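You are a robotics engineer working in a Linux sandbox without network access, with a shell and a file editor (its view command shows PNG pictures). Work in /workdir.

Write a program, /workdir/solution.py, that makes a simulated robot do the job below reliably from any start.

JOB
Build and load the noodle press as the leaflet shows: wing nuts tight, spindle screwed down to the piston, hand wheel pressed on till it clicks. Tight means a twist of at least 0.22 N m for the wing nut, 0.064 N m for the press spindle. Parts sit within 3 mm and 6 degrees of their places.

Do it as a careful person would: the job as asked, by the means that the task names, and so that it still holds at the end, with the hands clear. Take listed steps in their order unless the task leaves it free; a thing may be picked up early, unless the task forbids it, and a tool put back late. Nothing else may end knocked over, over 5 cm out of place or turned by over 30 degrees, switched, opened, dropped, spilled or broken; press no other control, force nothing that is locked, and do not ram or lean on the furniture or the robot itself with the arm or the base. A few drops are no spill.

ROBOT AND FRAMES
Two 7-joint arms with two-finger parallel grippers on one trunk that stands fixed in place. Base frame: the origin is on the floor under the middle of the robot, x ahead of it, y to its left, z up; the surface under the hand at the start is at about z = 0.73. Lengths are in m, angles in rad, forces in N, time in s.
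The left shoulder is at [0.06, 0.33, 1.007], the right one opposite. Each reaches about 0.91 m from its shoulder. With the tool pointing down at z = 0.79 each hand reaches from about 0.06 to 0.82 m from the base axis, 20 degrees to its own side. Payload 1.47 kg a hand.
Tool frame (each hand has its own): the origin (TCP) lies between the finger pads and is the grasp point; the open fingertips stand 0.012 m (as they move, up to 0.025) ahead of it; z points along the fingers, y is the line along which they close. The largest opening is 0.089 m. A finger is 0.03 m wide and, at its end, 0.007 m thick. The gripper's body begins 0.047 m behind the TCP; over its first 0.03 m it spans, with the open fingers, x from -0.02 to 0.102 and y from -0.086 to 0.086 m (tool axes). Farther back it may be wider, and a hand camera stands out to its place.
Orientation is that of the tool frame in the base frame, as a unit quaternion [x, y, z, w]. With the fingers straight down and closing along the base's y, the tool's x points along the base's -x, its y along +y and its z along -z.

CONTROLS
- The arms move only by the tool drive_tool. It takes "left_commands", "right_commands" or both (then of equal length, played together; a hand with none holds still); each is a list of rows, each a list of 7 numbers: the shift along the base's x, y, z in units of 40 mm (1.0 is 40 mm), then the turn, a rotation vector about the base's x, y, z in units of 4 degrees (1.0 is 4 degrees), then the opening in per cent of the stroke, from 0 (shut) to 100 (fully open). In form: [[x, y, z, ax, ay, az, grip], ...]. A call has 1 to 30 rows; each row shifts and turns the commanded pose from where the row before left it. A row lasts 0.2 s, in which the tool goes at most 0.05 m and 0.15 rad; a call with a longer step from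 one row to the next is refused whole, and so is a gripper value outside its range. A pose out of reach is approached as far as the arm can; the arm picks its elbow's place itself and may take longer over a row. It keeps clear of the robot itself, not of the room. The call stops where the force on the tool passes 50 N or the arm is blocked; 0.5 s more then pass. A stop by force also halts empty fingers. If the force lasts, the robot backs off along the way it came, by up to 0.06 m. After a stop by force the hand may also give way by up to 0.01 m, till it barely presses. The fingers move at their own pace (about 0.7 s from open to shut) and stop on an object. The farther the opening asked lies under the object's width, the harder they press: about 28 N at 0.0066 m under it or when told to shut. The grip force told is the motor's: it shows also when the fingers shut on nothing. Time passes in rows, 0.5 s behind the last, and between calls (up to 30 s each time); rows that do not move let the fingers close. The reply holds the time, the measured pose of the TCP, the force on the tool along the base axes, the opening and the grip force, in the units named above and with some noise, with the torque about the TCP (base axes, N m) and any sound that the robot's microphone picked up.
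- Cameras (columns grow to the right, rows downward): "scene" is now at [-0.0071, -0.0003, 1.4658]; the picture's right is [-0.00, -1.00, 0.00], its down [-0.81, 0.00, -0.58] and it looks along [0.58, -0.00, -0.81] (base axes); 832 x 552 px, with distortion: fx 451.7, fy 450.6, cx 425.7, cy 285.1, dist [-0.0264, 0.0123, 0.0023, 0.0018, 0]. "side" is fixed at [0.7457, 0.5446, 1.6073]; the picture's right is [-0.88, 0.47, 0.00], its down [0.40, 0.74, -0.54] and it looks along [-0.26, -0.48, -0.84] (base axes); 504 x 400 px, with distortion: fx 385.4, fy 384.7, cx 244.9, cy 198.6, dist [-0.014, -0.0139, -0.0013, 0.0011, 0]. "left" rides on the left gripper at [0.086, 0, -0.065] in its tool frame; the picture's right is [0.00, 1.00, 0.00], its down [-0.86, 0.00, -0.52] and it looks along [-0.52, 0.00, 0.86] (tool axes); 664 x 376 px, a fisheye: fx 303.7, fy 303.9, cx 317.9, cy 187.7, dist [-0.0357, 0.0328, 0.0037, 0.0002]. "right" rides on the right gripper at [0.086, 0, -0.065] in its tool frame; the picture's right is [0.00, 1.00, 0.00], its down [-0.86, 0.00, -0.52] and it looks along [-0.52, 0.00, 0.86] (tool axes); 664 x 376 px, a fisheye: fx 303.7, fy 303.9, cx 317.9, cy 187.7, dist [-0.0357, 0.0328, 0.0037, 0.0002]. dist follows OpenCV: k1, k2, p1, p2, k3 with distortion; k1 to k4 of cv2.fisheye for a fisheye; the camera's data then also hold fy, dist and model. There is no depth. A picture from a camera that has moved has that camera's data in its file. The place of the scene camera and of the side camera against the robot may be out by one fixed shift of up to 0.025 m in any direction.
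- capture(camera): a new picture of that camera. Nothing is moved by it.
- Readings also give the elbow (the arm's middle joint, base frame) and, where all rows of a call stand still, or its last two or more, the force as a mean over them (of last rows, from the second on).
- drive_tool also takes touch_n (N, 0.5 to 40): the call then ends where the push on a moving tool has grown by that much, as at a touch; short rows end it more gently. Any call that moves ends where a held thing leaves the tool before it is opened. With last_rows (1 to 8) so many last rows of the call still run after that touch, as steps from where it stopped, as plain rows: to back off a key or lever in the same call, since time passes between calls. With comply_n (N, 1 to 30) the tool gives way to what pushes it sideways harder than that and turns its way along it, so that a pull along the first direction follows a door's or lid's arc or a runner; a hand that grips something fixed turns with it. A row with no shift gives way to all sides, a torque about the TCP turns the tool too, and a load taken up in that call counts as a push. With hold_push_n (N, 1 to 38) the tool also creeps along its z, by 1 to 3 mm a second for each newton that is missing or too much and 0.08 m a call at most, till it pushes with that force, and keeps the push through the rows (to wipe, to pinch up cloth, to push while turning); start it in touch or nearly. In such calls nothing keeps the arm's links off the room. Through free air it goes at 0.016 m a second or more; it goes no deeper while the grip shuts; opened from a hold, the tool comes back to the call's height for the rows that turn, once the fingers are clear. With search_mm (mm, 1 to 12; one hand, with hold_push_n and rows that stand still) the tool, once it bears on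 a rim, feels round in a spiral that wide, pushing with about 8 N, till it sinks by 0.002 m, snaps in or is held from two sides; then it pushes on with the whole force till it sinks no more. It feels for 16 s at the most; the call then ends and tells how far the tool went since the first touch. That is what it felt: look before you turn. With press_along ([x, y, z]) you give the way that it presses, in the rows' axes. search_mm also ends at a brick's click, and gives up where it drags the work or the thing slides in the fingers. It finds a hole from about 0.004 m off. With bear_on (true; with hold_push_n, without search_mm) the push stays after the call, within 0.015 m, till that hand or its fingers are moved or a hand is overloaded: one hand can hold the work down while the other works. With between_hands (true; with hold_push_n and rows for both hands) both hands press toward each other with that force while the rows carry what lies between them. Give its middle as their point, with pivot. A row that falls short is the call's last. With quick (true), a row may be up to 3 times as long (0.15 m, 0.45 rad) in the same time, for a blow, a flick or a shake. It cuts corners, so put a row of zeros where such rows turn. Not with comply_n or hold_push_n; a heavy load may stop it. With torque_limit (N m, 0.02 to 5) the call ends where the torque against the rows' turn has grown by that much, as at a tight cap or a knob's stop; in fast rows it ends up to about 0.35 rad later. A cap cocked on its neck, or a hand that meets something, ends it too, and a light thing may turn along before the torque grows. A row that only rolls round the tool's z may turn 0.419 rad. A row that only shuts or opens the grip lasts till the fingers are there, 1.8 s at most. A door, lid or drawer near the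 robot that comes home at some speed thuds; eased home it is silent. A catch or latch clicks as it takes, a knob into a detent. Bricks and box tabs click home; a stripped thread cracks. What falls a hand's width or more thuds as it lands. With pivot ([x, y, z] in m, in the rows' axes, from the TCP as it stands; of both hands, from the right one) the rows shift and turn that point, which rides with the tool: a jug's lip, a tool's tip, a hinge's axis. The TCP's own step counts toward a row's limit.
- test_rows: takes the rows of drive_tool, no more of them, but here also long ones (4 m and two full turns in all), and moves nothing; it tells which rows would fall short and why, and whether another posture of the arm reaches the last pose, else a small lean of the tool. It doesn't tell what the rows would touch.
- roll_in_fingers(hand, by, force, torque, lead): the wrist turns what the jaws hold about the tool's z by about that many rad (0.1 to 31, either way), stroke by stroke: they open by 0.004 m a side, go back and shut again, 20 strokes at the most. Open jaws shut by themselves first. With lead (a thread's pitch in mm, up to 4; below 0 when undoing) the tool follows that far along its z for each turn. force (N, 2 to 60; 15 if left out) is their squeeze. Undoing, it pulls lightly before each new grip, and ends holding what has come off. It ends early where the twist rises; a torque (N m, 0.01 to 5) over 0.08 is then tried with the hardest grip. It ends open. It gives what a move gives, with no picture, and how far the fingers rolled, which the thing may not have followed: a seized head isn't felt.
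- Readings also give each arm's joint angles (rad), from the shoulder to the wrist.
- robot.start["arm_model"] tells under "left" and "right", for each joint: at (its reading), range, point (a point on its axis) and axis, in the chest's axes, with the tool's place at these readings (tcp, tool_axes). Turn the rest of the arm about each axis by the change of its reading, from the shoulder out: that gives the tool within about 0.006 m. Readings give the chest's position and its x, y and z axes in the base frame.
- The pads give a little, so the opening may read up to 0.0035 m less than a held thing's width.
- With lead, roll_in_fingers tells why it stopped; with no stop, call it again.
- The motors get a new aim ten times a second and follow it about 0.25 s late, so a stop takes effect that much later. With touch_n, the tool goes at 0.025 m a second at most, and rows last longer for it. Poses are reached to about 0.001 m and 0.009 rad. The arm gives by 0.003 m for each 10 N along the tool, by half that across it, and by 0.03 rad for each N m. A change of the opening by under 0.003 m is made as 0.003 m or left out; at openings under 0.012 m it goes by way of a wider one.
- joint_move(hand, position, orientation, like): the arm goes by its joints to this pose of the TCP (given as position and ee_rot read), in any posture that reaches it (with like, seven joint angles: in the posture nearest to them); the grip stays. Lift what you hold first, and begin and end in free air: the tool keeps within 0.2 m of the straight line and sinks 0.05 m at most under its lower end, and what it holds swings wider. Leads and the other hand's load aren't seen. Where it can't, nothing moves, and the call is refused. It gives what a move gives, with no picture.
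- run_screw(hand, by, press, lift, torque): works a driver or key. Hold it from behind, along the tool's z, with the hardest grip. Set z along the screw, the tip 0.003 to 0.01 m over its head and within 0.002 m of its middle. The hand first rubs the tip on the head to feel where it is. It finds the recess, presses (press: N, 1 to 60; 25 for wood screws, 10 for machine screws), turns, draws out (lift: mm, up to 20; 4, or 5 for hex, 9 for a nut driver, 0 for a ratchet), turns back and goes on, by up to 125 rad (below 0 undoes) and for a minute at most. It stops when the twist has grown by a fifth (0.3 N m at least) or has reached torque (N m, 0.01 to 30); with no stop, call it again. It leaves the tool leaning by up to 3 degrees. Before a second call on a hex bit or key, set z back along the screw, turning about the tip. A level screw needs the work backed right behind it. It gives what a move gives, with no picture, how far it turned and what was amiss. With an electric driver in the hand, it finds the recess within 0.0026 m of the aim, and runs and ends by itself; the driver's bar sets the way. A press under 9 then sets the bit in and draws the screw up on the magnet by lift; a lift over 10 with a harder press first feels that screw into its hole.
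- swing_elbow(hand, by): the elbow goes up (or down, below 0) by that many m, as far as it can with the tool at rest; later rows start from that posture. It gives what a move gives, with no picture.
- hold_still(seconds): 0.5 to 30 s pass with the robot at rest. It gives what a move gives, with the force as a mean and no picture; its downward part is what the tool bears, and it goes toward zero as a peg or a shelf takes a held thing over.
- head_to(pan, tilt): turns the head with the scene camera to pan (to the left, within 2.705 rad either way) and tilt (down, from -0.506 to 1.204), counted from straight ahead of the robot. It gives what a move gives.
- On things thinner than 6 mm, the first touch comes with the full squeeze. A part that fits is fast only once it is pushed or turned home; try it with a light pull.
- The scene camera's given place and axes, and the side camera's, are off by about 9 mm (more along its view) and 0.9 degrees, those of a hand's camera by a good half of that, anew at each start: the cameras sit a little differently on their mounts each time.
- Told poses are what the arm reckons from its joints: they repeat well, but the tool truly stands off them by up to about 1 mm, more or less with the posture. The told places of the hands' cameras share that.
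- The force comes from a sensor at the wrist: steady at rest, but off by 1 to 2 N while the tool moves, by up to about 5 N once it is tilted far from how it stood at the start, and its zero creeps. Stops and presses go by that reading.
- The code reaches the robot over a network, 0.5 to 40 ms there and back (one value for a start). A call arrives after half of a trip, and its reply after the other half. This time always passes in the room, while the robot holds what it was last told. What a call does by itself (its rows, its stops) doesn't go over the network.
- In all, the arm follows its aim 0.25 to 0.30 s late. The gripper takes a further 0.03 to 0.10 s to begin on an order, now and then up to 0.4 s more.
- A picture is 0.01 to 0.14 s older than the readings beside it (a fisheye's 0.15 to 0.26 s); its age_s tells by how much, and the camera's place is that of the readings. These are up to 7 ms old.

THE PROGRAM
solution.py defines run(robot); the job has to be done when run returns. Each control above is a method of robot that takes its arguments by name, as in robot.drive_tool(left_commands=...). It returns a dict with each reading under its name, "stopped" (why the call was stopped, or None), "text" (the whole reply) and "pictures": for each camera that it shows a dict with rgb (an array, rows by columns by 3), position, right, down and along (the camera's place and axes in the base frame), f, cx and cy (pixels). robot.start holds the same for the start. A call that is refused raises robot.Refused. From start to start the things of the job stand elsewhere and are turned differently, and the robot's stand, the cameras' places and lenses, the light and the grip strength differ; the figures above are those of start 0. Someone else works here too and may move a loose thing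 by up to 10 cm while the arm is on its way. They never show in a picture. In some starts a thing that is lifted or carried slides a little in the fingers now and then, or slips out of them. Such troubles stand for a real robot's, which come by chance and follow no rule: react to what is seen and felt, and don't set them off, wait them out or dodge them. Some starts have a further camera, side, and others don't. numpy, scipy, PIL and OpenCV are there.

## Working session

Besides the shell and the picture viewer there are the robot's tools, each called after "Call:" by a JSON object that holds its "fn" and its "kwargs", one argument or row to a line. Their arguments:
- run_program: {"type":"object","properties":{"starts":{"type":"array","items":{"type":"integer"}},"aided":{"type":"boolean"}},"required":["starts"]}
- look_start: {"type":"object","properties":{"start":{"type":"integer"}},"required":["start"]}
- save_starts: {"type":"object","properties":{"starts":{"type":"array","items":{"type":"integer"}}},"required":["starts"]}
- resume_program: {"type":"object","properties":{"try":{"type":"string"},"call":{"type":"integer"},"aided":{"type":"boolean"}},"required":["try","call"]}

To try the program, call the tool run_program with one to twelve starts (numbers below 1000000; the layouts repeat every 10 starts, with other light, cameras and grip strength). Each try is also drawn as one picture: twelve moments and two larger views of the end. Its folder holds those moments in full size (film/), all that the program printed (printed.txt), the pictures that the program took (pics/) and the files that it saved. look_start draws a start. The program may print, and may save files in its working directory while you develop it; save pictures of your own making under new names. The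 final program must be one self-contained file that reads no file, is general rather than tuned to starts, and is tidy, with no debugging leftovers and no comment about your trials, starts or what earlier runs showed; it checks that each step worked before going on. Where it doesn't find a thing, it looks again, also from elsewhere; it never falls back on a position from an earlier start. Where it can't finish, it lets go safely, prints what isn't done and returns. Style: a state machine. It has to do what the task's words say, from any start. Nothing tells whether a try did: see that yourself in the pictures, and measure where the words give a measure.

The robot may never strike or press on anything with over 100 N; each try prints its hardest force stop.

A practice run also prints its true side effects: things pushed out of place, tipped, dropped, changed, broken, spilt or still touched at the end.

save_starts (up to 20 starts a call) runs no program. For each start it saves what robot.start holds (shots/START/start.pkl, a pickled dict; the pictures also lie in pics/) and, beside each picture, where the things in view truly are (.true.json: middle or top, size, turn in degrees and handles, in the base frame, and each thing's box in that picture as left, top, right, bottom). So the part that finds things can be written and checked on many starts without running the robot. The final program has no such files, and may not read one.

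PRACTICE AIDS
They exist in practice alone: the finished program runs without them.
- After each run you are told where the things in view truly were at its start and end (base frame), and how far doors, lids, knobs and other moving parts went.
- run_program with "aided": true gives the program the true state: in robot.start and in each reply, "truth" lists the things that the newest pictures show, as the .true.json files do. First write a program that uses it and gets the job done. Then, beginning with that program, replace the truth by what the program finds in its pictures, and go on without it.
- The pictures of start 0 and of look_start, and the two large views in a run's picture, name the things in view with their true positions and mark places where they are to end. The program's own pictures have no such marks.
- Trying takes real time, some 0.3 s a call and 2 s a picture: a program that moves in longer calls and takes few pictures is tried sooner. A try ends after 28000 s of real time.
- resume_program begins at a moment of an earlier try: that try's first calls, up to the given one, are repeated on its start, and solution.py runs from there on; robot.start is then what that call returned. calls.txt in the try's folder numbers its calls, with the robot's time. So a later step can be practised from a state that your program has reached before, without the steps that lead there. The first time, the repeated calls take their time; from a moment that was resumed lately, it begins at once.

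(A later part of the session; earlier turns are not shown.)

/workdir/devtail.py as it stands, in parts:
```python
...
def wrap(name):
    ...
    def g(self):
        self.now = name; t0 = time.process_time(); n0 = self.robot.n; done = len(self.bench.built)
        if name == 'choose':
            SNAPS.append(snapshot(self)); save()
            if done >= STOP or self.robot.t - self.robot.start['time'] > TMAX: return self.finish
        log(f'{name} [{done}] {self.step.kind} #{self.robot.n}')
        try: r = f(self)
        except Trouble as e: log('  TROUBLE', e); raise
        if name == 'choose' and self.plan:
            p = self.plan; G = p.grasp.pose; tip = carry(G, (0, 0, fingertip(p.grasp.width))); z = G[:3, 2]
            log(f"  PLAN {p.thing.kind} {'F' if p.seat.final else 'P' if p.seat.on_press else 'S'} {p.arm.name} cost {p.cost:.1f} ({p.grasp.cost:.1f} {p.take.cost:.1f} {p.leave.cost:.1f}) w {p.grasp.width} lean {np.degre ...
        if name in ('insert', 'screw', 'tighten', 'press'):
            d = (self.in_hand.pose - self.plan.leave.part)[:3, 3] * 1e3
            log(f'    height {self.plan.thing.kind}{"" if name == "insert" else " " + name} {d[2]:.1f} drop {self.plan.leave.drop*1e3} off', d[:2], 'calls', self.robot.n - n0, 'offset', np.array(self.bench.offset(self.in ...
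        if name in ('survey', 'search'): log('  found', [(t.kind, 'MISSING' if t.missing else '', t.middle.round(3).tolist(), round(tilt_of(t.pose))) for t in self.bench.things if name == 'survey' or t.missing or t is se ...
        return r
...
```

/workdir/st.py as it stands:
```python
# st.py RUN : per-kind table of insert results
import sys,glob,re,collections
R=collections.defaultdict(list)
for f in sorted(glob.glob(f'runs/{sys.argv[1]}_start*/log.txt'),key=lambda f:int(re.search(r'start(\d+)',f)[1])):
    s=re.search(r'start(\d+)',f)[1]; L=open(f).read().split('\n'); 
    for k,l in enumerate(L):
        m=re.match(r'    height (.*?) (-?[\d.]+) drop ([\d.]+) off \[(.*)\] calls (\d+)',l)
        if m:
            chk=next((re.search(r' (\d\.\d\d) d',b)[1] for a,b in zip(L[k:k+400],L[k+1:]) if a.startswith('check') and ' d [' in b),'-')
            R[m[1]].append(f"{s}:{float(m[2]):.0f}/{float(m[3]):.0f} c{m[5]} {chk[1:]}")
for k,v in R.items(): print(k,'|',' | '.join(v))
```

Call:
{"fn": "run_program", "kwargs": {
  "starts": [20,21,22,23,24,25,26,27,28,29],
  "aided": true
}}

```text
start 20: the program ran to its end; ended at 1675 s after 625 calls; force stops 0; side effects: none; picture: runs/019_start20/film.png
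truly, at the start (base frame, m): noodle press base middle [0.456, 0.031, 0.818], turned 1.0 degrees; noodle bowl middle [0.58, 0.177, 0.744], turned -83.0 degrees; bamboo sieve middle [0.555, 0.314, 0.749], turned -61.0 degrees; short pillar middle [0.665, 0.088, 0.755], turned -99.0 degrees; long pillar middle [0.428, 0.248, 0.765], turned -55.0 degrees; short pillar middle [0.765, 0.251, 0.755], turned 142.0 degrees; long pillar middle [0.374, 0.172, 0.765], turned 70.0 degrees; ring yoke middle [0.69, -0.053, 0.736], turned -90.0 degrees; press bridge middle [0.768, -0.02, 0.74], turned -90.0 degrees; brass die middle [0.414, -0.338, 0.742], turned 101.0 degrees; copper die middle [0.55, -0.33, 0.742], turned 149.0 degrees; black die middle [0.597, -0.16, 0.742], turned 90.0 degrees; red seal middle [0.717, -0.232, 0.756], turned -87.0 degrees; brass barrel middle [0.637, 0.324, 0.755], turned 178.0 degrees; rice dough middle [0.904, 0.259, 0.754], turned -66.0 degrees; wooden piston middle [0.728, 0.381, 0.742], turned 96.0 degrees
truly, at the end (base frame, m): noodle press base middle [0.456, 0.031, 0.818], turned 1.0 degrees; noodle bowl middle [0.458, 0.044, 0.758], turned -68.0 degrees; bamboo sieve middle [0.555, 0.314, 0.749], turned -61.0 degrees; short pillar middle [0.665, 0.088, 0.755], turned -99.0 degrees; long pillar middle [0.428, 0.248, 0.765], turned -55.0 degrees; short pillar middle [0.765, 0.251, 0.755], turned 142.0 degrees; long pillar middle [0.374, 0.172, 0.765], turned 70.0 degrees; ring yoke middle [0.69, -0.053, 0.736], turned -90.0 degrees; press bridge middle [0.768, -0.02, 0.74], turned -90.0 degrees; brass die middle [0.414, -0.338, 0.742], turned 101.0 degrees; copper die middle [0.369, -0.002, 0.756], turned -150.0 degrees; black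 die middle [0.544, -0.001, 0.756], turned 121.0 degrees; red seal middle [0.717, -0.232, 0.756], turned -87.0 degrees; brass barrel middle [0.637, 0.324, 0.755], turned 178.0 degrees; rice dough middle [0.904, 0.259, 0.754], turned -66.0 degrees; wooden piston middle [0.728, 0.381, 0.742], turned 96.0 degrees
done 3 t 1675.3 cpu 461 MB 271

start 21: the program ran to its end; ended at 1454 s after 681 calls; force stops 0; side effects: none; picture: runs/019_start21/film.png
truly, at the start (base frame, m): noodle press base middle [0.568, -0.02, 0.818], turned -90.0 degrees; noodle bowl middle [0.55, 0.2, 0.744], turned -111.0 degrees; bamboo sieve middle [0.313, 0.135, 0.749], turned -74.0 degrees; short pillar middle [0.393, 0.23, 0.755], turned -13.0 degrees; long pillar middle [0.783, 0.345, 0.765], turned 30.0 degrees; short pillar middle [0.447, 0.07, 0.755], turned 80.0 degrees; long pillar middle [0.725, 0.325, 0.765], turned -58.0 degrees; ring yoke middle [0.691, -0.045, 0.736], turned 98.0 degrees; press bridge middle [0.768, -0.02, 0.74], turned -90.0 degrees; brass die middle [0.425, -0.048, 0.742], turned -71.0 degrees; copper die middle [0.585, -0.307, 0.742], turned -142.0 degrees; black die middle [0.415, -0.155, 0.742], turned -141.0 degrees; red seal middle [0.713, -0.258, 0.756], turned -75.0 degrees; brass barrel middle [0.694, 0.459, 0.755], turned -30.0 degrees; rice dough middle [0.696, 0.115, 0.754], turned 16.0 degrees; wooden piston middle [0.55, 0.334, 0.742], turned 165.0 degrees
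truly, at the end (base frame, m): noodle press base middle [0.568, -0.02, 0.818], turned -90.0 degrees; noodle bowl middle [0.581, -0.019, 0.758], turned -22.0 degrees; bamboo sieve middle [0.581, -0.019, 0.767], turned -105.0 degrees; short pillar middle [0.581, -0.115, 0.769], turned -102.0 degrees; long pillar middle [0.581, -0.115, 0.841], turned -9.0 degrees; short pillar middle [0.581, 0.075, 0.769], turned 61.0 degrees; long pillar middle [0.581, 0.075, 0.841], turned -90.0 degrees; ring yoke middle [0.581, -0.02, 0.8], turned 90.0 degrees; press bridge middle [0.581, -0.02, 0.886], turned -90.0 degrees; brass die middle [0.581, -0.02, 0.806], turned -86.0 degrees; copper die middle [0.536, 0.068, 0.756], turned -172.0 degrees; black die middle [0.536, -0.108, 0.756], turned -51.0 degrees; red seal middle [0.581, -0.019, 0.808], turned 43.0 degrees; brass barrel middle [0.581, -0.019, 0.835], turned -61.0 degrees; rice dough middle [0.58, -0.02, 0.822], turned 4.0 degrees; wooden piston middle [0.581, -0.019, 0.858], turned 140.0 degrees
ERIMENT else job.run(state)
                                              ~~~~~~~^^^^^^^
  File "solution.py", line 1615, in run
    state = state()
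  File "solution.py", line 2116, in g
    d = (self.in_hand.pose - self.plan.leave.part)[:3, 3] * 1e3
         ^^^^^^^^^^^^
  File "solution.py", line 1634, in in_hand
    return replace(self.plan.thing, pose=self.plan.arm.pose @ self.held)
                                         ~~~~~~~~~~~~~~~~~~~^~~~~~~~~~~
ValueError: matmul: Input operand 1 does not have enough dimensions (has 0, gufunc core with signature (n?,k),(k,m?)->(n?,m?) requires 1)

done 18 t 1454.3 cpu 130 MB 280

start 22: the program ran to its end; ended at 1373 s after 678 calls; force stops 0; side effects: none; picture: runs/019_start22/film.png
truly, at the start (base frame, m): noodle press base middle [0.56, -0.063, 0.818], turned -88.0 degrees; noodle bowl middle [0.33, 0.102, 0.744], turned -74.0 degrees; bamboo sieve middle [0.44, 0.366, 0.749], turned -87.0 degrees; short pillar middle [0.584, 0.129, 0.755], turned -59.0 degrees; long pillar middle [0.578, 0.208, 0.765], turned -27.0 degrees; short pillar middle [0.866, 0.302, 0.755], turned 169.0 degrees; long pillar middle [0.489, 0.255, 0.765], turned -165.0 degrees; ring yoke middle [0.689, -0.014, 0.736], turned -88.0 degrees; press bridge middle [0.761, 0.036, 0.74], turned -93.0 degrees; brass die middle [0.413, -0.098, 0.742], turned -148.0 degrees; copper die middle [0.485, -0.362, 0.742], turned -24.0 degrees; black die middle [0.564, -0.278, 0.742], turned 16.0 degrees; red seal middle [0.721, -0.245, 0.756], turned -90.0 degrees; brass barrel middle [0.585, 0.325, 0.755], turned -7.0 degrees; rice dough middle [0.627, 0.385, 0.754], turned 40.0 degrees; wooden piston middle [0.737, 0.341, 0.742], turned -125.0 degrees
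truly, at the end (base frame, m): noodle press base middle [0.559, -0.063, 0.818], turned -88.0 degrees; noodle bowl middle [0.572, -0.064, 0.758], turned -178.0 degrees; bamboo sieve middle [0.573, -0.063, 0.767], turned -130.0 degrees; short pillar middle [0.569, 0.033, 0.769], turned 52.0 degrees; long pillar middle [0.57, 0.032, 0.841], turned -36.0 degrees; short pillar middle [0.575, -0.157, 0.769], turned 158.0 degrees; long pillar middle [0.576, -0.158, 0.841], turned -132.0 degrees; ring yoke middle [0.572, -0.063, 0.8], turned 92.0 degrees; press bridge middle [0.573, -0.063, 0.886], turned -88.0 degrees; brass die middle [0.572, -0.063, 0.806], turned -145.0 degrees; copper die middle [0.524, 0.024, 0.756], turned 37.0 degrees; black die middle [0.53, -0.152, 0.756], turned 47.0 degrees; red seal middle [0.572, -0.062, 0.808], turned -132.0 degrees; brass barrel middle [0.573, -0.063, 0.835], turned -65.0 degrees; rice dough middle [0.573, -0.063, 0.822], turned 14.0 degrees; wooden piston middle [0.573, -0.063, 0.858], turned -166.0 degrees
ERIMENT else job.run(state)
                                              ~~~~~~~^^^^^^^
  File "solution.py", line 1615, in run
    state = state()
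  File "solution.py", line 2116, in g
    d = (self.in_hand.pose - self.plan.leave.part)[:3, 3] * 1e3
         ^^^^^^^^^^^^
  File "solution.py", line 1634, in in_hand
    return replace(self.plan.thing, pose=self.plan.arm.pose @ self.held)
                                         ~~~~~~~~~~~~~~~~~~~^~~~~~~~~~~
ValueError: matmul: Input operand 1 does not have enough dimensions (has 0, gufunc core with signature (n?,k),(k,m?)->(n?,m?) requires 1)

done 18 t 1373.0 cpu 106 MB 259

start 23: the program ran to its end; ended at 1555 s after 766 calls; force stops 0; side effects: none; picture: runs/019_start23/film.png
truly, at the start (base frame, m): noodle press base middle [0.462, 0.093, 0.818], turned 10.0 degrees; noodle bowl middle [0.414, 0.28, 0.744], turned 59.0 degrees; bamboo sieve middle [0.536, 0.267, 0.749], turned -99.0 degrees; short pillar middle [0.745, 0.477, 0.755], turned 32.0 degrees; long pillar middle [0.83, 0.326, 0.765], turned 124.0 degrees; short pillar middle [0.599, 0.312, 0.755], turned 179.0 degrees; long pillar middle [0.78, 0.363, 0.765], turned -146.0 degrees; ring yoke middle [0.7, -0.008, 0.736], turned -90.0 degrees; press bridge middle [0.768, 0.03, 0.74], turned -90.0 degrees; brass die middle [0.59, -0.068, 0.742], turned 89.0 degrees; copper die middle [0.294, -0.195, 0.742], turned -22.0 degrees; black die middle [0.501, -0.066, 0.742], turned 150.0 degrees; red seal middle [0.717, -0.22, 0.756], turned -87.0 degrees; brass barrel middle [0.651, 0.238, 0.755], turned 66.0 degrees; rice dough middle [0.568, 0.44, 0.754], turned 123.0 degrees; wooden piston middle [0.656, 0.338, 0.742], turned 168.0 degrees
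truly, at the end (base frame, m): noodle press base middle [0.461, 0.093, 0.818], turned 10.0 degrees; noodle bowl middle [0.46, 0.107, 0.758], turned 9.0 degrees; bamboo sieve middle [0.459, 0.106, 0.767], turned -119.0 degrees; short pillar middle [0.553, 0.123, 0.769], turned -34.0 degrees; long pillar middle [0.553, 0.122, 0.841], turned 94.0 degrees; short pillar middle [0.366, 0.089, 0.769], turned 88.0 degrees; long pillar middle [0.366, 0.089, 0.841], turned 91.0 degrees; ring yoke middle [0.46, 0.106, 0.8], turned 10.0 degrees; press bridge middle [0.459, 0.106, 0.886], turned 10.0 degrees; brass die middle [0.46, 0.105, 0.806], turned 103.0 degrees; copper die middle [0.38, 0.046, 0.756], turned 123.0 degrees; black die middle [0.553, 0.077, 0.756], turned -95.0 degrees; red seal middle [0.46, 0.105, 0.808], turned -127.0 degrees; brass barrel middle [0.459, 0.105, 0.835], turned 44.0 degrees; rice dough middle [0.459, 0.104, 0.822], turned 90.0 degrees; wooden piston middle [0.459, 0.105, 0.858], turned 133.0 degrees
done 17 t 1555.1 cpu 92 MB 255

start 24: the program ran to its end; ended at 1375 s after 656 calls; force stops 0; side effects: none; picture: runs/019_start24/film.png
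truly, at the start (base frame, m): noodle press base middle [0.463, -0.094, 0.818], turned 178.0 degrees; noodle bowl middle [0.393, 0.25, 0.744], turned 4.0 degrees; bamboo sieve middle [0.59, 0.108, 0.749], turned 97.0 degrees; short pillar middle [0.516, 0.051, 0.755], turned -52.0 degrees; long pillar middle [0.574, 0.331, 0.765], turned -109.0 degrees; short pillar middle [0.723, 0.434, 0.755], turned 152.0 degrees; long pillar middle [0.601, 0.197, 0.765], turned 33.0 degrees; ring yoke middle [0.684, -0.071, 0.736], turned -89.0 degrees; press bridge middle [0.768, -0.02, 0.74], turned -90.0 degrees; brass die middle [0.525, -0.265, 0.742], turned 3.0 degrees; copper die middle [0.384, -0.306, 0.742], turned 78.0 degrees; black die middle [0.466, -0.387, 0.742], turned -120.0 degrees; red seal middle [0.721, -0.245, 0.756], turned -90.0 degrees; brass barrel middle [0.374, 0.104, 0.755], turned -31.0 degrees; rice dough middle [0.83, 0.276, 0.754], turned -128.0 degrees; wooden piston middle [0.626, 0.339, 0.742], turned -13.0 degrees
truly, at the end (base frame, m): noodle press base middle [0.463, -0.094, 0.818], turned 178.0 degrees; noodle bowl middle [0.463, -0.107, 0.758], turned 64.0 degrees; bamboo sieve middle [0.462, -0.107, 0.767], turned 95.0 degrees; short pillar middle [0.557, -0.11, 0.769], turned -101.0 degrees; long pillar middle [0.368, -0.104, 0.841], turned -170.0 degrees; short pillar middle [0.367, -0.104, 0.769], turned 54.0 degrees; long pillar middle [0.558, -0.11, 0.841], turned -17.0 degrees; ring yoke middle [0.462, -0.107, 0.8], turned -2.0 degrees; press bridge middle [0.463, -0.107, 0.886], turned -2.0 degrees; brass die middle [0.462, -0.108, 0.806], turned 18.0 degrees; copper die middle [0.552, -0.065, 0.756], turned 23.0 degrees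; black die middle [0.376, -0.059, 0.756], turned -93.0 degrees; brass barrel middle [0.463, -0.108, 0.835], turned -63.0 degrees; rice dough middle [0.463, -0.109, 0.822], turned -141.0 degrees; wooden piston middle [0.463, -0.108, 0.858], turned -59.0 degrees; wing nut middle [0.367, -0.104, 0.898], turned 140.0 degrees
ERIMENT else job.run(state)
                                              ~~~~~~~^^^^^^^
  File "solution.py", line 1615, in run
    state = state()
  File "solution.py", line 2116, in g
    d = (self.in_hand.pose - self.plan.leave.part)[:3, 3] * 1e3
         ^^^^^^^^^^^^
  File "solution.py", line 1634, in in_hand
    return replace(self.plan.thing, pose=self.plan.arm.pose @ self.held)
                                         ~~~~~~~~~~~~~~~~~~~^~~~~~~~~~~
ValueError: matmul: Input operand 1 does not have enough dimensions (has 0, gufunc core with signature (n?,k),(k,m?)->(n?,m?) requires 1)

done 18 t 1374.9 cpu 102 MB 254

start 25: the program ran to its end; ended at 1345 s after 665 calls; force stops 0; side effects: none; picture: runs/019_start25/film.png
truly, at the start (base frame, m): noodle press base middle [0.438, -0.114, 0.818], turned -6.0 degrees; noodle bowl middle [0.376, 0.27, 0.744], turned -34.0 degrees; bamboo sieve middle [0.516, 0.209, 0.749], turned -165.0 degrees; short pillar middle [0.557, -0.005, 0.755], turned -72.0 degrees; long pillar middle [0.647, 0.262, 0.765], turned 83.0 degrees; short pillar middle [0.573, 0.139, 0.755], turned 83.0 degrees; long pillar middle [0.619, 0.396, 0.765], turned 165.0 degrees; ring yoke middle [0.688, 0.019, 0.736], turned -90.0 degrees; press bridge middle [0.767, 0.022, 0.74], turned -91.0 degrees; brass die middle [0.531, -0.238, 0.742], turned -93.0 degrees; copper die middle [0.507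, -0.314, 0.742], turned -90.0 degrees; black die middle [0.622, -0.178, 0.742], turned -10.0 degrees; red seal middle [0.806, -0.195, 0.756], turned -118.0 degrees; brass barrel middle [0.736, 0.462, 0.755], turned -92.0 degrees; rice dough middle [0.764, 0.221, 0.754], turned -92.0 degrees; wooden piston middle [0.569, 0.3, 0.742], turned -116.0 degrees
truly, at the end (base frame, m): noodle press base middle [0.438, -0.114, 0.818], turned -6.0 degrees; noodle bowl middle [0.441, -0.101, 0.758], turned -54.0 degrees; bamboo sieve middle [0.44, -0.102, 0.767], turned 158.0 degrees; short pillar middle [0.345, -0.091, 0.769], turned -145.0 degrees; long pillar middle [0.346, -0.091, 0.841], turned 28.0 degrees; short pillar middle [0.534, -0.111, 0.769], turned 35.0 degrees; long pillar middle [0.535, -0.111, 0.841], turned 99.0 degrees; ring yoke middle [0.439, -0.101, 0.8], turned 174.0 degrees; press bridge middle [0.44, -0.101, 0.886], turned 174.0 degrees; brass die middle [0.44, -0.101, 0.806], turned -84.0 degrees; copper die middle [0.347, -0.137, 0.756], turned 98.0 degrees; black die middle [0.523, -0.156, 0.756], turned 13.0 degrees; red seal middle [0.439, -0.1, 0.808], turned -55.0 degrees; brass barrel middle [0.439, -0.1, 0.835], turned -173.0 degrees; rice dough middle [0.439, -0.101, 0.822], turned -167.0 degrees; wooden piston middle [0.438, -0.099, 0.858], turned -170.0 degrees
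done 17 t 1344.8 cpu 98 MB 257

start 26: the program ran to its end; ended at 1500 s after 717 calls; force stops 0; side effects: none; picture: runs/019_start26/film.png
truly, at the start (base frame, m): noodle press base middle [0.574, -0.014, 0.818], turned -89.0 degrees; noodle bowl middle [0.543, 0.194, 0.744], turned -99.0 degrees; bamboo sieve middle [0.533, 0.363, 0.749], turned 121.0 degrees; short pillar middle [0.415, 0.07, 0.755], turned -9.0 degrees; long pillar middle [0.805, 0.262, 0.765], turned -155.0 degrees; short pillar middle [0.659, 0.214, 0.755], turned 32.0 degrees; long pillar middle [0.361, 0.121, 0.765], turned 123.0 degrees; ring yoke middle [0.689, -0.029, 0.736], turned -90.0 degrees; press bridge middle [0.768, -0.02, 0.74], turned -90.0 degrees; brass die middle [0.437, -0.353, 0.742], turned 84.0 degrees; copper die middle [0.36, -0.264, 0.742], turned 33.0 degrees; black die middle [0.377, -0.159, 0.742], turned 123.0 degrees; red seal middle [0.732, -0.243, 0.756], turned -101.0 degrees; brass barrel middle [0.634, 0.31, 0.755], turned -114.0 degrees; rice dough middle [0.652, 0.152, 0.754], turned -96.0 degrees; wooden piston middle [0.746, 0.172, 0.742], turned -6.0 degrees
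truly, at the end (base frame, m): noodle press base middle [0.574, -0.014, 0.818], turned -89.0 degrees; noodle bowl middle [0.587, -0.014, 0.758], turned -7.0 degrees; bamboo sieve middle [0.587, -0.014, 0.767], turned 92.0 degrees; short pillar middle [0.589, -0.109, 0.769], turned -89.0 degrees; long pillar middle [0.589, -0.109, 0.841], turned 131.0 degrees; short pillar middle [0.585, 0.081, 0.769], turned 79.0 degrees; long pillar middle [0.585, 0.081, 0.841], turned 123.0 degrees; ring yoke middle [0.587, -0.014, 0.8], turned -89.0 degrees; press bridge middle [0.587, -0.014, 0.886], turned -89.0 degrees; brass die middle [0.587, -0.014, 0.806], turned 132.0 degrees; copper die middle [0.54, 0.074, 0.756], turned 79.0 degrees; black die middle [0.544, -0.103, 0.756], turned -146.0 degrees; brass barrel middle [0.587, -0.013, 0.835], turned -143.0 degrees; rice dough middle [0.586, -0.014, 0.822], turned -108.0 degrees; wooden piston middle [0.586, -0.014, 0.858], turned -11.0 degrees; wing nut middle [0.585, 0.081, 0.898], turned -113.0 degrees
ERIMENT else job.run(state)
                                              ~~~~~~~^^^^^^^
  File "solution.py", line 1615, in run
    state = state()
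  File "solution.py", line 2116, in g
    d = (self.in_hand.pose - self.plan.leave.part)[:3, 3] * 1e3
         ^^^^^^^^^^^^
  File "solution.py", line 1634, in in_hand
    return replace(self.plan.thing, pose=self.plan.arm.pose @ self.held)
                                         ~~~~~~~~~~~~~~~~~~~^~~~~~~~~~~
ValueError: matmul: Input operand 1 does not have enough dimensions (has 0, gufunc core with signature (n?,k),(k,m?)->(n?,m?) requires 1)

done 18 t 1500.4 cpu 123 MB 254

start 27: the program ran to its end; ended at 1470 s after 707 calls; force stops 0; side effects: none; picture: runs/019_start27/film.png
truly, at the start (base frame, m): noodle press base middle [0.551, 0.048, 0.818], turned -85.0 degrees; noodle bowl middle [0.445, 0.281, 0.744], turned -176.0 degrees; bamboo sieve middle [0.581, 0.412, 0.749], turned 83.0 degrees; short pillar middle [0.677, 0.478, 0.755], turned -28.0 degrees; long pillar middle [0.413, 0.054, 0.765], turned 80.0 degrees; short pillar middle [0.802, 0.317, 0.755], turned -62.0 degrees; long pillar middle [0.511, 0.411, 0.765], turned -160.0 degrees; ring yoke middle [0.688, 0.058, 0.736], turned -91.0 degrees; press bridge middle [0.763, 0.032, 0.74], turned -91.0 degrees; brass die middle [0.518, -0.262, 0.742], turned 90.0 degrees; copper die middle [0.774, -0.369, 0.742], turned -96.0 degrees; black die middle [0.388, -0.11, 0.742], turned -53.0 degrees; red seal middle [0.726, -0.191, 0.756], turned -93.0 degrees; brass barrel middle [0.679, 0.268, 0.755], turned 56.0 degrees; rice dough middle [0.747, 0.267, 0.754], turned 78.0 degrees; wooden piston middle [0.739, 0.43, 0.742], turned 169.0 degrees
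truly, at the end (base frame, m): noodle press base middle [0.55, 0.048, 0.818], turned -86.0 degrees; noodle bowl middle [0.563, 0.05, 0.758], turned -81.0 degrees; bamboo sieve middle [0.562, 0.05, 0.767], turned 42.0 degrees; short pillar middle [0.571, -0.045, 0.769], turned -123.0 degrees; long pillar middle [0.556, 0.144, 0.841], turned 100.0 degrees; short pillar middle [0.556, 0.144, 0.769], turned -50.0 degrees; long pillar middle [0.57, -0.046, 0.841], turned 138.0 degrees; ring yoke middle [0.564, 0.049, 0.8], turned 94.0 degrees; press bridge middle [0.564, 0.049, 0.886], turned -86.0 degrees; brass die middle [0.565, 0.049, 0.806], turned 112.0 degrees; copper die middle [0.512, 0.133, 0.756], turned 29.0 degrees; black die middle [0.526, -0.043, 0.756], turned -138.0 degrees; red seal middle [0.565, 0.049, 0.808], turned -70.0 degrees; brass barrel middle [0.565, 0.049, 0.835], turned 30.0 degrees; rice dough middle [0.565, 0.049, 0.822], turned 33.0 degrees; wooden piston middle [0.565, 0.049, 0.858], turned 118.0 degrees
ERIMENT else job.run(state)
                                              ~~~~~~~^^^^^^^
  File "solution.py", line 1615, in run
    state = state()
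  File "solution.py", line 2116, in g
    d = (self.in_hand.pose - self.plan.leave.part)[:3, 3] * 1e3
         ^^^^^^^^^^^^
  File "solution.py", line 1634, in in_hand
    return replace(self.plan.thing, pose=self.plan.arm.pose @ self.held)
                                         ~~~~~~~~~~~~~~~~~~~^~~~~~~~~~~
ValueError: matmul: Input operand 1 does not have enough dimensions (has 0, gufunc core with signature (n?,k),(k,m?)->(n?,m?) requires 1)

done 18 t 1470.3 cpu 98 MB 255

start 28: the program ran to its end; ended at 1279 s after 609 calls; force stops 0; side effects: none; picture: runs/019_start28/film.png
truly, at the start (base frame, m): noodle press base middle [0.519, -0.115, 0.818], turned -90.0 degrees; noodle bowl middle [0.754, 0.315, 0.744], turned -147.0 degrees; bamboo sieve middle [0.607, 0.205, 0.749], turned -129.0 degrees; short pillar middle [0.396, 0.113, 0.755], turned 63.0 degrees; long pillar middle [0.422, -0.017, 0.765], turned -105.0 degrees; short pillar middle [0.73, 0.217, 0.755], turned 41.0 degrees; long pillar middle [0.461, 0.145, 0.765], turned -150.0 degrees; ring yoke middle [0.668, -0.066, 0.736], turned -96.0 degrees; press bridge middle [0.768, -0.12, 0.74], turned -90.0 degrees; brass die middle [0.381, -0.416, 0.742], turned -147.0 degrees; copper die middle [0.624, -0.37, 0.742], turned -111.0 degrees; black die middle [0.38, -0.284, 0.742], turned -61.0 degrees; red seal middle [0.721, -0.345, 0.756], turned -90.0 degrees; brass barrel middle [0.697, 0.141, 0.755], turned -159.0 degrees; rice dough middle [0.575, 0.117, 0.754], turned -26.0 degrees; wooden piston middle [0.333, 0.166, 0.742], turned 52.0 degrees
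truly, at the end (base frame, m): noodle press base middle [0.519, -0.115, 0.818], turned -90.0 degrees; noodle bowl middle [0.531, -0.115, 0.758], turned 138.0 degrees; bamboo sieve middle [0.532, -0.116, 0.767], turned -159.0 degrees; short pillar middle [0.531, -0.021, 0.769], turned -108.0 degrees; long pillar middle [0.531, -0.021, 0.841], turned -110.0 degrees; short pillar middle [0.532, -0.21, 0.769], turned 68.0 degrees; long pillar middle [0.532, -0.211, 0.841], turned -178.0 degrees; ring yoke middle [0.532, -0.116, 0.8], turned -90.0 degrees; press bridge middle [0.532, -0.115, 0.886], turned -90.0 degrees; brass die middle [0.533, -0.116, 0.806], turned 139.0 degrees; copper die middle [0.486, -0.027, 0.756], turned -140.0 degrees; black die middle [0.487, -0.203, 0.756], turned 44.0 degrees; red seal middle [0.532, -0.116, 0.808], turned 47.0 degrees; brass barrel middle [0.533, -0.116, 0.835], turned 171.0 degrees; rice dough middle [0.531, -0.116, 0.822], turned -46.0 degrees; wooden piston middle [0.533, -0.116, 0.858], turned 14.0 degrees
done 17 t 1279.0 cpu 117 MB 256

start 29: the program ran to its end; ended at 649 s after 282 calls; force stops 0; side effects: none; picture: runs/019_start29/film.png
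truly, at the start (base frame, m): noodle press base middle [0.568, -0.02, 0.818], turned -90.0 degrees; noodle bowl middle [0.378, 0.286, 0.744], turned 107.0 degrees; bamboo sieve middle [0.779, 0.362, 0.749], turned -104.0 degrees; short pillar middle [0.479, 0.203, 0.755], turned -131.0 degrees; long pillar middle [0.509, 0.315, 0.765], turned 85.0 degrees; short pillar middle [0.609, 0.367, 0.755], turned -19.0 degrees; long pillar middle [0.584, 0.217, 0.765], turned 164.0 degrees; ring yoke middle [0.692, -0.029, 0.736], turned -93.0 degrees; press bridge middle [0.763, -0.023, 0.74], turned -88.0 degrees; brass die middle [0.469, -0.237, 0.742], turned -79.0 degrees; copper die middle [0.383, -0.208, 0.742], turned 80.0 degrees; black die middle [0.408, -0.326, 0.742], turned -164.0 degrees; red seal middle [0.732, -0.232, 0.756], turned -84.0 degrees; brass barrel middle [0.61, 0.283, 0.755], turned -163.0 degrees; rice dough middle [0.7, 0.122, 0.754], turned -136.0 degrees; wooden piston middle [0.4, 0.077, 0.742], turned 6.0 degrees
truly, at the end (base frame, m): noodle press base middle [0.568, -0.02, 0.818], turned -90.0 degrees; noodle bowl middle [0.582, -0.019, 0.758], turned -117.0 degrees; bamboo sieve middle [0.779, 0.362, 0.749], turned -104.0 degrees; short pillar middle [0.479, 0.203, 0.755], turned -131.0 degrees; long pillar middle [0.509, 0.315, 0.765], turned 85.0 degrees; short pillar middle [0.609, 0.367, 0.755], turned -19.0 degrees; long pillar middle [0.584, 0.217, 0.765], turned 164.0 degrees; ring yoke middle [0.692, -0.029, 0.736], turned -93.0 degrees; press bridge middle [0.763, -0.023, 0.74], turned -88.0 degrees; brass die middle [0.469, -0.237, 0.742], turned -79.0 degrees; copper die middle [0.306, -0.232, 0.742], turned 147.0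 degrees; black die middle [0.408, -0.326, 0.742], turned -164.0 degrees; red seal middle [0.732, -0.232, 0.756], turned -84.0 degrees; brass barrel middle [0.61, 0.283, 0.755], turned -163.0 degrees; rice dough middle [0.7, 0.122, 0.754], turned -136.0 degrees; wooden piston middle [0.4, 0.077, 0.742], turned 6.0 degrees
done 1 t 648.7 cpu 75 MB 259
```

```bash
cd /workdir
for s in 20 21 22 23 24 25 26 27 28 29; do echo "== $s"; grep -a ^PRINT runs/019_start$s/log.txt | cut -c7-110 | uniq -c; done
```

```text
== 20
     12 sieve: the part is not to be seen
      1 Not done: sieve, short pillar, short pillar, yoke, brass die, seal, barrel, dough, piston, long pillar, 
== 21
      1 spindle: the part is not to be seen
== 22
      1 dough: the fingers did not shut on the part
== 23
      1 yoke: stopped in row 8 (right hand): the held thing left the tool; the commanded pose is now the measure
      1 yoke: the part does not go into its seat
      1 yoke: stopped in row 6 (left hand): the held thing left the tool; the commanded pose is now the measured
      1 brass die: the hand met something on its way to the part
      1 barrel: stopped in row 5 (left hand): the held thing left the tool; the commanded pose is now the measur
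      1 spindle: the press is not where it was
     14 spindle: there is no spot to set the part down
      1 Not done: spindle, wheel
== 24
      1 copper die: the part is no longer where it was
== 25
      1 dough: stopped in row 8 (left hand): the held thing left the tool; the commanded pose is now the measure
      1 spindle: the press is not where it was
     14 spindle: there is no spot to set the part down
      1 Not done: spindle, wheel
== 26
      1 yoke: the hand met something on its way to the part
      1 spindle: the hand met something on its way to the part
      1 spindle: the part is not seen where it was left
== 27
== 28
      1 spindle: the press is not where it was
     14 spindle: there is no spot to set the part down
      1 Not done: spindle, wheel
== 29
      1 copper die: stopped in row 5 (left hand): the held thing left the tool; the commanded pose is now the me
      5 copper die: no grasp reaches the part
      1 Not done: copper die, black die, sieve, short pillar, short pillar, yoke, brass die, seal, barrel, dough
```

```bash
cd /workdir && python3 st.py 019; for s in 21 22 24 26 27; do echo == $s; awk '/^press/{f=1} f' runs/019_start$s/log.txt | grep -a "^  #" | cut -c1-100,170-260; done
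```

```text
bowl | 20:0/0 c2  | 21:-0/0 c2  | 22:0/0 c2  | 23:-0/0 c2  | 24:-0/0 c2  | 25:0/0 c2  | 26:-0/0 c2  | 27:1/0 c2  | 28:0/0 c2  | 29:-0/0 c2 
copper die | 20:-0/0 c2  | 21:0/0 c6  | 22:0/0 c4  | 23:0/0 c4  | 24:-0/0 c2  | 25:-0/0 c8  | 26:-0/0 c2  | 27:-0/0 c2  | 28:-0/0 c4 
black die | 20:0/0 c11  | 21:0/0 c6  | 22:-0/0 c6  | 23:0/0 c2  | 24:1/0 c2  | 25:-0/0 c13  | 26:0/0 c4  | 27:-0/0 c2  | 28:-0/0 c2 
sieve | 21:-1/0 c2  | 22:-0/0 c2  | 23:-1/0 c2  | 24:-1/0 c2  | 25:-1/0 c2  | 26:-1/0 c2  | 27:-1/0 c2  | 28:-1/0 c2 
short pillar | 21:18/18 c5  | 21:16/18 c9  | 22:8/6 c6  | 22:3/3 c6  | 23:2/3 c8  | 23:3/3 c6  | 24:2/3 c6  | 24:18/18 c7  | 25:3/3 c8  | 25:3/3 c7  | 26:17/18 c7  | 26:17/18 c7  | 27:6/6 c6  | 27:11/10 c6  | 28:18/18 c14  | 28:18/18 c5 
yoke | 21:9/10 c5  | 22:1/0 c7  | 23:1/0 c2  | 23:-0/0 c5  | 24:0/0 c5  | 25:-0/0 c5  | 26:10/10 c5  | 27:0/0 c5  | 28:-0/0 c5 
brass die | 21:3/3 c2  | 22:3/3 c2  | 23:4/3 c2  | 24:3/3 c2  | 25:3/3 c4  | 26:3/3 c2  | 27:4/3 c2  | 28:3/3 c2 
seal | 21:-1/0 c2  | 22:-1/0 c2  | 23:0/0 c2  | 24:0/0 c2  | 25:14/14 c2  | 25:-0/0 c2  | 26:-2/0 c2  | 27:0/0 c2  | 28:0/0 c2 
barrel | 21:0/0 c2  | 22:0/0 c2  | 23:-0/0 c2  | 24:0/0 c2  | 25:0/0 c2  | 26:0/0 c2  | 27:-0/0 c2  | 28:0/0 c2 
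dough | 21:40/40 c2  | 22:39/40 c2  | 23:38/40 c2  | 24:39/40 c2  | 25:40/40 c2  | 26:40/40 c2  | 27:40/40 c2  | 28:40/40 c2 
piston | 21:9/10 c2  | 22:10/10 c2  | 23:10/10 c2  | 24:10/10 c2  | 25:10/10 c2  | 26:10/10 c2  | 27:10/10 c2  | 28:10/10 c2 
long pillar | 21:5/6 c5  | 21:4/6 c5  | 22:6/6 c7  | 22:-0/0 c5  | 23:0/0 c5  | 23:3/3 c5  | 24:5/6 c5  | 24:4/6 c7  | 25:5/6 c7  | 25:0/0 c7  | 26:0/0 c7  | 26:-0/0 c9  | 27:4/6 c5  | 27:4/6 c5  | 28:6/6 c7  | 28:4/6 c5 
bridge | 21:0/0 c2  | 21:0/0 c4  | 22:0/0 c2  | 22:0/0 c5  | 23:-0/0 c2  | 23:-0/0 c5  | 24:0/0 c2  | 24:0/0 c5  | 25:-0/0 c2  | 25:-0/0 c5  | 26:-0/0 c2  | 26:0/0 c5  | 27:0/0 c2  | 27:-0/0 c5  | 28:-0/0 c2  | 28:0/0 c4 
wing nut | 21:-0/0 c2  | 21:-3/0 c2  | 22:-1/0 c6  | 22:0/0 c2  | 22:-1/0 c2  | 23:-0/0 c2  | 23:2/0 c4  | 24:-0/0 c8  | 24:-1/0 c6  | 25:1/0 c6  | 25:-3/0 c2  | 26:-3/0 c4  | 26:-0/0 c2  | 27:-0/0 c2  | 27:-1/0 c2  | 27:-2/0 c8  | 28:-3/0 c2  | 28:-0/0 c2  | 28:-0/0 c2 
wing nut screw | 21:-5/0 c45  | 21:-7/0 c45  | 22:-6/0 c45  | 22:-5/0 c45  | 23:-6/0 c45  | 23:-4/0 c53  | 24:-4/0 c45  | 24:-5/0 c45  | 25:-4/0 c49  | 25:-4/0 c1  | 25:-6/0 c45  | 26:-5/0 c45  | 26:-4/0 c45  | 27:-6/0 c49  | 27:-4/0 c1  | 27:-6/0 c53  | 28:-7/0 c45  | 28:-6/0 c45 
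wing nut tighten | 21:-5/0 c16  | 21:-7/0 c19  | 22:-6/0 c17  | 22:-5/0 c23  | 23:-6/0 c17  | 23:-4/0 c19  | 24:-4/0 c15  | 24:-6/0 c18  | 25:-4/0 c24  | 25:-4/0 c14  | 25:-6/0 c13  | 26:-5/0 c20  | 26:-4/0 c19  | 27:-5/0 c27  | 27:-0/0 c9  | 27:-6/0 c18  | 28:-7/0 c19  | 28:-6/0 c17 
spindle | 21:2/0 c2  | 22:2/0 c2  | 23:3/3 c2  | 24:2/0 c2  | 26:6/6 c2  | 26:2/0 c2  | 27:-1/0 c2  | 27:1/0 c8 
spindle screw | 21:-15/0 c21  | 22:-13/0 c21  | 24:-14/0 c21  | 26:-14/0 c21  | 27:-14/0 c21 
spindle tighten | 21:-15/0 c9  | 22:-13/0 c9  | 24:-14/0 c9  | 26:-14/0 c10  | 27:-14/0 c10 
wheel | 21:-1/0 c2  | 22:-1/0 c2  | 24:-1/0 c2  | 26:-1/0 c2  | 27:-1/0 c2 
== 21
  #676 t1443  r n3  [0.5804, -0.0199, 0.9598] F [-0.4, 0.14, 0.06] T [0.0, -0.1, 0.02] w 0.0669 0.0 
  #677 t1444  r n5  [0.5806, -0.0208, 0.9897] F [-0.43, 0.16, -0.23] T [0.01, -0.08, 0.01] w 0.0669 
  #678 t1446  r n3  [0.5806, -0.0208, 0.9897] F [-0.34, 0.16, -0.31] T [0.03, -0.07, 0.01] w 0.0 22.
  #679 t1450  r n30 {'touch_n': 25} [0.5804, -0.0207, 0.9744] F [-0.2, -0.1, 0.0] T [0.03, -0.07, 0.: the force on the tool changed by as mu heard: snap
  #680 t1452  r n8  [0.5803, -0.0205, 1.0132] F [-0.41, -0.01, -0.22] T [0.02, -0.02, 0.01] w 0.0 22
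  #681 t1454  r n3  [0.5803, -0.0205, 1.0131] F [-0.36, 0.05, -0.35] T [0.03, -0.07, 0.01] w 0.0889 
== 22
  #673 t1362  r n3  [0.5718, -0.0631, 0.9583] F [0.5, 0.05, 0.11] T [-0.02, 0.05, 0.01] w 0.0677 0.1
  #674 t1364  r n6  [0.5718, -0.0635, 0.9895] F [0.19, -0.12, -0.21] T [0.01, 0.05, 0.01] w 0.0677 0
  #675 t1365  r n3  [0.5718, -0.0635, 0.9895] F [0.18, -0.04, -0.28] T [0.01, 0.04, 0.01] w 0.0 23.0
  #676 t1369  r n30 {'touch_n': 25} [0.5723, -0.0632, 0.9741] F [0.2, 0.4, -0.1] T [-0.06, 0.03, 0.0force on the tool changed by as mu heard: snap
  #677 t1371  r n8  [0.5714, -0.0635, 1.0124] F [0.42, 0.13, -0.03] T [-0.02, 0.06, 0.01] w 0.0 21.8
  #678 t1373  r n3  [0.5714, -0.0635, 1.0123] F [0.51, 0.13, -0.01] T [-0.05, 0.07, 0.01] w 0.0888 0
== 24
  #651 t1364  r n3  [0.4612, -0.1073, 0.9594] F [-0.01, -0.46, 0.44] T [0.07, 0.01, 0.01] w 0.0673 0
  #652 t1365  r n5  [0.4616, -0.1075, 0.9895] F [-0.01, -0.76, -0.02] T [0.09, 0.01, 0.0] w 0.0673 0
  #653 t1367  r n3  [0.4616, -0.1075, 0.9894] F [0.11, -0.64, -0.11] T [0.08, 0.02, 0.0] w 0.0 23.0 
  #654 t1371  r n30 {'touch_n': 25} [0.4615, -0.1074, 0.9737] F [0.3, -0.7, 0.5] T [0.06, 0.04, 0.0]rce on the tool changed by as mu heard: snap
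  #655 t1373  r n8  [0.4612, -0.1083, 1.0127] F [0.15, -0.38, 0.09] T [0.06, 0.04, -0.01] w 0.0 22.4
  #656 t1375  r n3  [0.4612, -0.1083, 1.0126] F [0.21, -0.42, -0.01] T [0.06, 0.04, -0.01] w 0.0889 
== 26
  #712 t1488  r n3  [0.586, -0.0143, 0.9593] F [0.18, 0.83, -0.07] T [-0.12, 0.01, -0.01] w 0.0665 0
  #713 t1490  r n6  [0.5862, -0.0145, 0.9895] F [0.07, 0.83, -0.4] T [-0.15, 0.0, -0.02] w 0.0665 0.
  #714 t1492  r n3  [0.5862, -0.0146, 0.9895] F [0.12, 0.89, -0.48] T [-0.14, 0.0, -0.02] w 0.0 22.8
  #715 t1496  r n30 {'touch_n': 25} [0.5871, -0.0153, 0.9741] F [0.0, 0.6, -0.1] T [-0.11, 0.0, -0.0force on the tool changed by as mu heard: snap
  #716 t1498  r n8  [0.5865, -0.0141, 1.0131] F [0.03, 0.59, -0.53] T [-0.1, -0.02, -0.02] w 0.0 22.
  #717 t1500  r n3  [0.5865, -0.0141, 1.013] F [0.04, 0.65, -0.63] T [-0.11, 0.0, -0.02] w 0.0888 0.
== 27
  #702 t1458  r n3  [0.5638, 0.0494, 0.9587] F [-0.53, 0.08, -0.37] T [-0.01, -0.09, -0.01] w 0.0669
  #703 t1460  r n6  [0.5635, 0.0493, 0.989] F [-0.34, 0.21, -0.76] T [-0.06, -0.01, -0.02] w 0.0669 
  #704 t1462  r n3  [0.5635, 0.0493, 0.989] F [-0.22, 0.24, -0.81] T [-0.03, -0.02, -0.02] w 0.0 22.
  #705 t1466  r n30 {'touch_n': 25} [0.5636, 0.05, 0.9744] F [-0.6, 0.2, -0.4] T [-0.07, -0.08, -0.0 the force on the tool changed by as mu heard: snap
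  #706 t1468  r n8  [0.563, 0.0485, 1.0125] F [-0.67, 0.06, -0.75] T [-0.02, -0.05, -0.02] w 0.0 22.
  #707 t1470  r n3  [0.563, 0.0485, 1.0125] F [-0.58, 0.08, -0.72] T [-0.01, -0.06, -0.01] w 0.0889 
```

```bash
cd /workdir && sed -i "s/if name in ('insert', 'screw', 'tighten', 'press'):/if name in ('insert', 'screw', 'tighten'):/" devtail.py; for s in 23 25 28; do echo == $s; grep -a -B22 -m1 "TROUBLE the press is not" runs/019_start$s/log.txt | grep -av "^  #" | cut -c1-200; done; echo; grep -a -A14 -m1 "TROUBLE stopped" runs/019_start29/log.txt | cut -c1-200; grep -a found runs/019_start29/log.txt | cut -c1-100 | head -3;  grep -a found runs/019_start20/log.txt | head -1
```

```text
== 23
    fit spindle 0.48 d [-0.01  0.92 -2.18] rot [2.85 0.48 0.2 ] at [0.4561, -0.1366, 0.734]
take [17] spindle #734
    fit spindle 0.45 d [-0.19 -0.14  0.37] rot [-1.58 -0.25 -0.32] at [0.456, -0.1368, 0.7344]
    inhand spindle 0.0015 0.52 d [ 0.37  0.58 -0.54] rot [-0.    1.36  0.  ]
carry [17] spindle #741
align [17] spindle #746
    inhand spindle 0.0015 0.52 d [ 0.5  -0.1  -0.54] rot [-0.    0.62 -0.  ]
    inhand spindle 0.008 0.52 d [ 0.47 -0.1  -0.5 ] rot [0.   0.59 0.  ]
    fit base 0.00 d [0. 0. 0.] rot [0. 0. 0.] at [0.4604, 0.0928, 0.73]
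  TROUBLE the press is not where it was
== 25
    fit spindle 0.49 d [-1.56 -1.8  -1.28] rot [ 0.34  0.98 -1.5 ] at [0.4809, -0.2904, 0.7358]
take [17] spindle #636
    fit spindle 0.42 d [-0.25  0.   -0.01] rot [ 0.25  0.47 -0.14] at [0.4807, -0.2904, 0.7357]
    inhand spindle 0.0015 0.46 d [ 0.22  0.36 -0.34] rot [ 0.    0.73 -0.  ]
carry [17] spindle #642
align [17] spindle #647
    inhand spindle 0.0015 0.49 d [ 0.11 -0.09  0.07] rot [ 0.   -0.01 -0.  ]
    inhand spindle 0.008 0.49 d [ 0.11 -0.09  0.08] rot [ 0.   -0.01  0.  ]
    fit base 0.00 d [0. 0. 0.] rot [0. 0. 0.] at [0.4376, -0.1147, 0.73]
  TROUBLE the press is not where it was
== 28
    fit spindle 0.45 d [-0.51  0.88 -0.27] rot [ 2.31 -0.27 -0.07] at [0.5425, -0.4301, 0.7344]
take [17] spindle #576
    fit spindle 0.44 d [-0.23 -0.22  0.43] rot [-1.99  0.18  0.3 ] at [0.5423, -0.4303, 0.7348]
    inhand spindle 0.0015 0.45 d [ 0.23  0.41 -0.62] rot [-0.    0.79 -0.  ]
carry [17] spindle #583
align [17] spindle #589
    inhand spindle 0.0015 0.46 d [-0.08  0.06  0.37] rot [-0.   -0.42  0.  ]
    inhand spindle 0.008 0.46 d [-0.08  0.06  0.38] rot [-0.   -0.42  0.  ]
    fit base 0.00 d [0. 0. 0.] rot [0. 0. 0.] at [0.5186, -0.1148, 0.73]
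  TROUBLE the press is not where it was

  TROUBLE stopped in row 5 (left hand): the held thing left the tool; the commanded pose is now the measured one
PRINT copper die: stopped in row 5 (left hand): the held thing left the tool; the commanded pose is now the measured one
recover [1] copper die #78
  #79 t188  l n3  [0.405, -0.1542, 0.8547] F [-0.37, 0.2, 0.31] T [-0.01, -0.07, 0.0] w 0.0 15.2 q [  3  47  65 -49  16] 
  #80 t190  l n3  [0.4049, -0.1542, 0.8547] F [-0.38, 0.18, 0.35] T [-0.03, -0.06, 0.01] w 0.0744 0.0 q [  3  47  65 -49  16] 
  #81 t192  l n10  [0.4024, -0.1488, 0.9043] F [-0.54, 0.05, 0.19] T [0.03, -0.09, 0.01] w 0.0744 0.1 q [  0  43  69 -44  13] 
search [1] copper die #81
  #82 t198  l n27  [0.3006, 0.4994, 1.1002] F [-0.57, 0.47, 0.17] T [-0.03, -0.09, -0.01] w 0.0744 0.1 q [-129   66  140  -40   45] 
  #83 t202 joint_move l n0 {'hand': 'left', 'position': [0.30021, 0.49979, 1.10007], 'like': [-0.6149533512163885, 1.15, 0.0, 2.128, 0.0, 1.957, -0.09056981041147072], 'orientation': [0.96582407761804
  #84 t207  r n18  [0.3982, -0.2062, 0.9795] F [0.27, 0.22, 0.16] T [-0.02, 0.02, -0.02] w 0.0888 0.0 q [-50 -45  56  36  86] 
  #85 capture
  #86 t210  r n14  [0.4391, -0.1938, 0.9798] F [0.1, 0.24, 0.31] T [-0.03, 0.02, -0.01] w 0.0888 0.2 q [-48 -29  59  26  46] 
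  #87 capture
  #88 t213  r n14  [0.4562, -0.1555, 0.9799] F [0.18, 0.18, 0.06] T [-0.04, 0.07, -0.02] w 0.0888 0.0 q [-42 -16  61  16  10] 
  #89 capture
  found [('leaflet', '', [0.876, -0.02, 0.873], 0), ('base', '', [0.568, -0.02, 0.818], 0), ('stand'
  found [('copper die', '', [0.306, -0.232, 0.741], 178)] cpu 7.6
  found [('leaflet', '', [0.876, -0.02, 0.873], 0), ('base', '', [0.569, -0.02, 0.818], 0), ('stand'
  found [('leaflet', '', [0.876, -0.016, 0.873], 0), ('base', '', [0.457, 0.031, 0.818], 0), ('stand', '', [0.719, -0.272, 0.75], 0), ('yoke', '', [0.69, -0.053, 0.736], 0), ('bridge', '', [0.768, -0.02, 0.74], 0), ('bowl', '', [0.581, 0.177, 0.744], 0), ('brass die', '', [0.414, -0.338, 0.742], 0), ('copper die', '', [0.55, -0.33, 0.742], 0), ('black die', '', [0.598, -0.16, 0.742], 0), ('wheel', '', [0.344, -0.158, 0.737], 0), ('seal', '', [0.717, -0.232, 0.756], 0), ('barrel', '', [0.638, 0.324, 0.755], 0), ('long pillar', '', [0.429, 0.248, 0.765], 0), ('long pillar', '', [0.374, 0.172, 0.765], 0), ('short pillar', '', [0.665, 0.088, 0.755], 0), ('short pillar', '', [0.766, 0.251, 0.755], 0), ('piston', '', [0.728, 0.382, 0.741], 177), ('wing nut', '', [0.834, -0.309, 0.741], 0), ('wing nut', '', [0.497, -0.164, 0.741], 0), ('spindle', '', [0.594, -0.23, 0.741], 81)] cpu 58.3
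```

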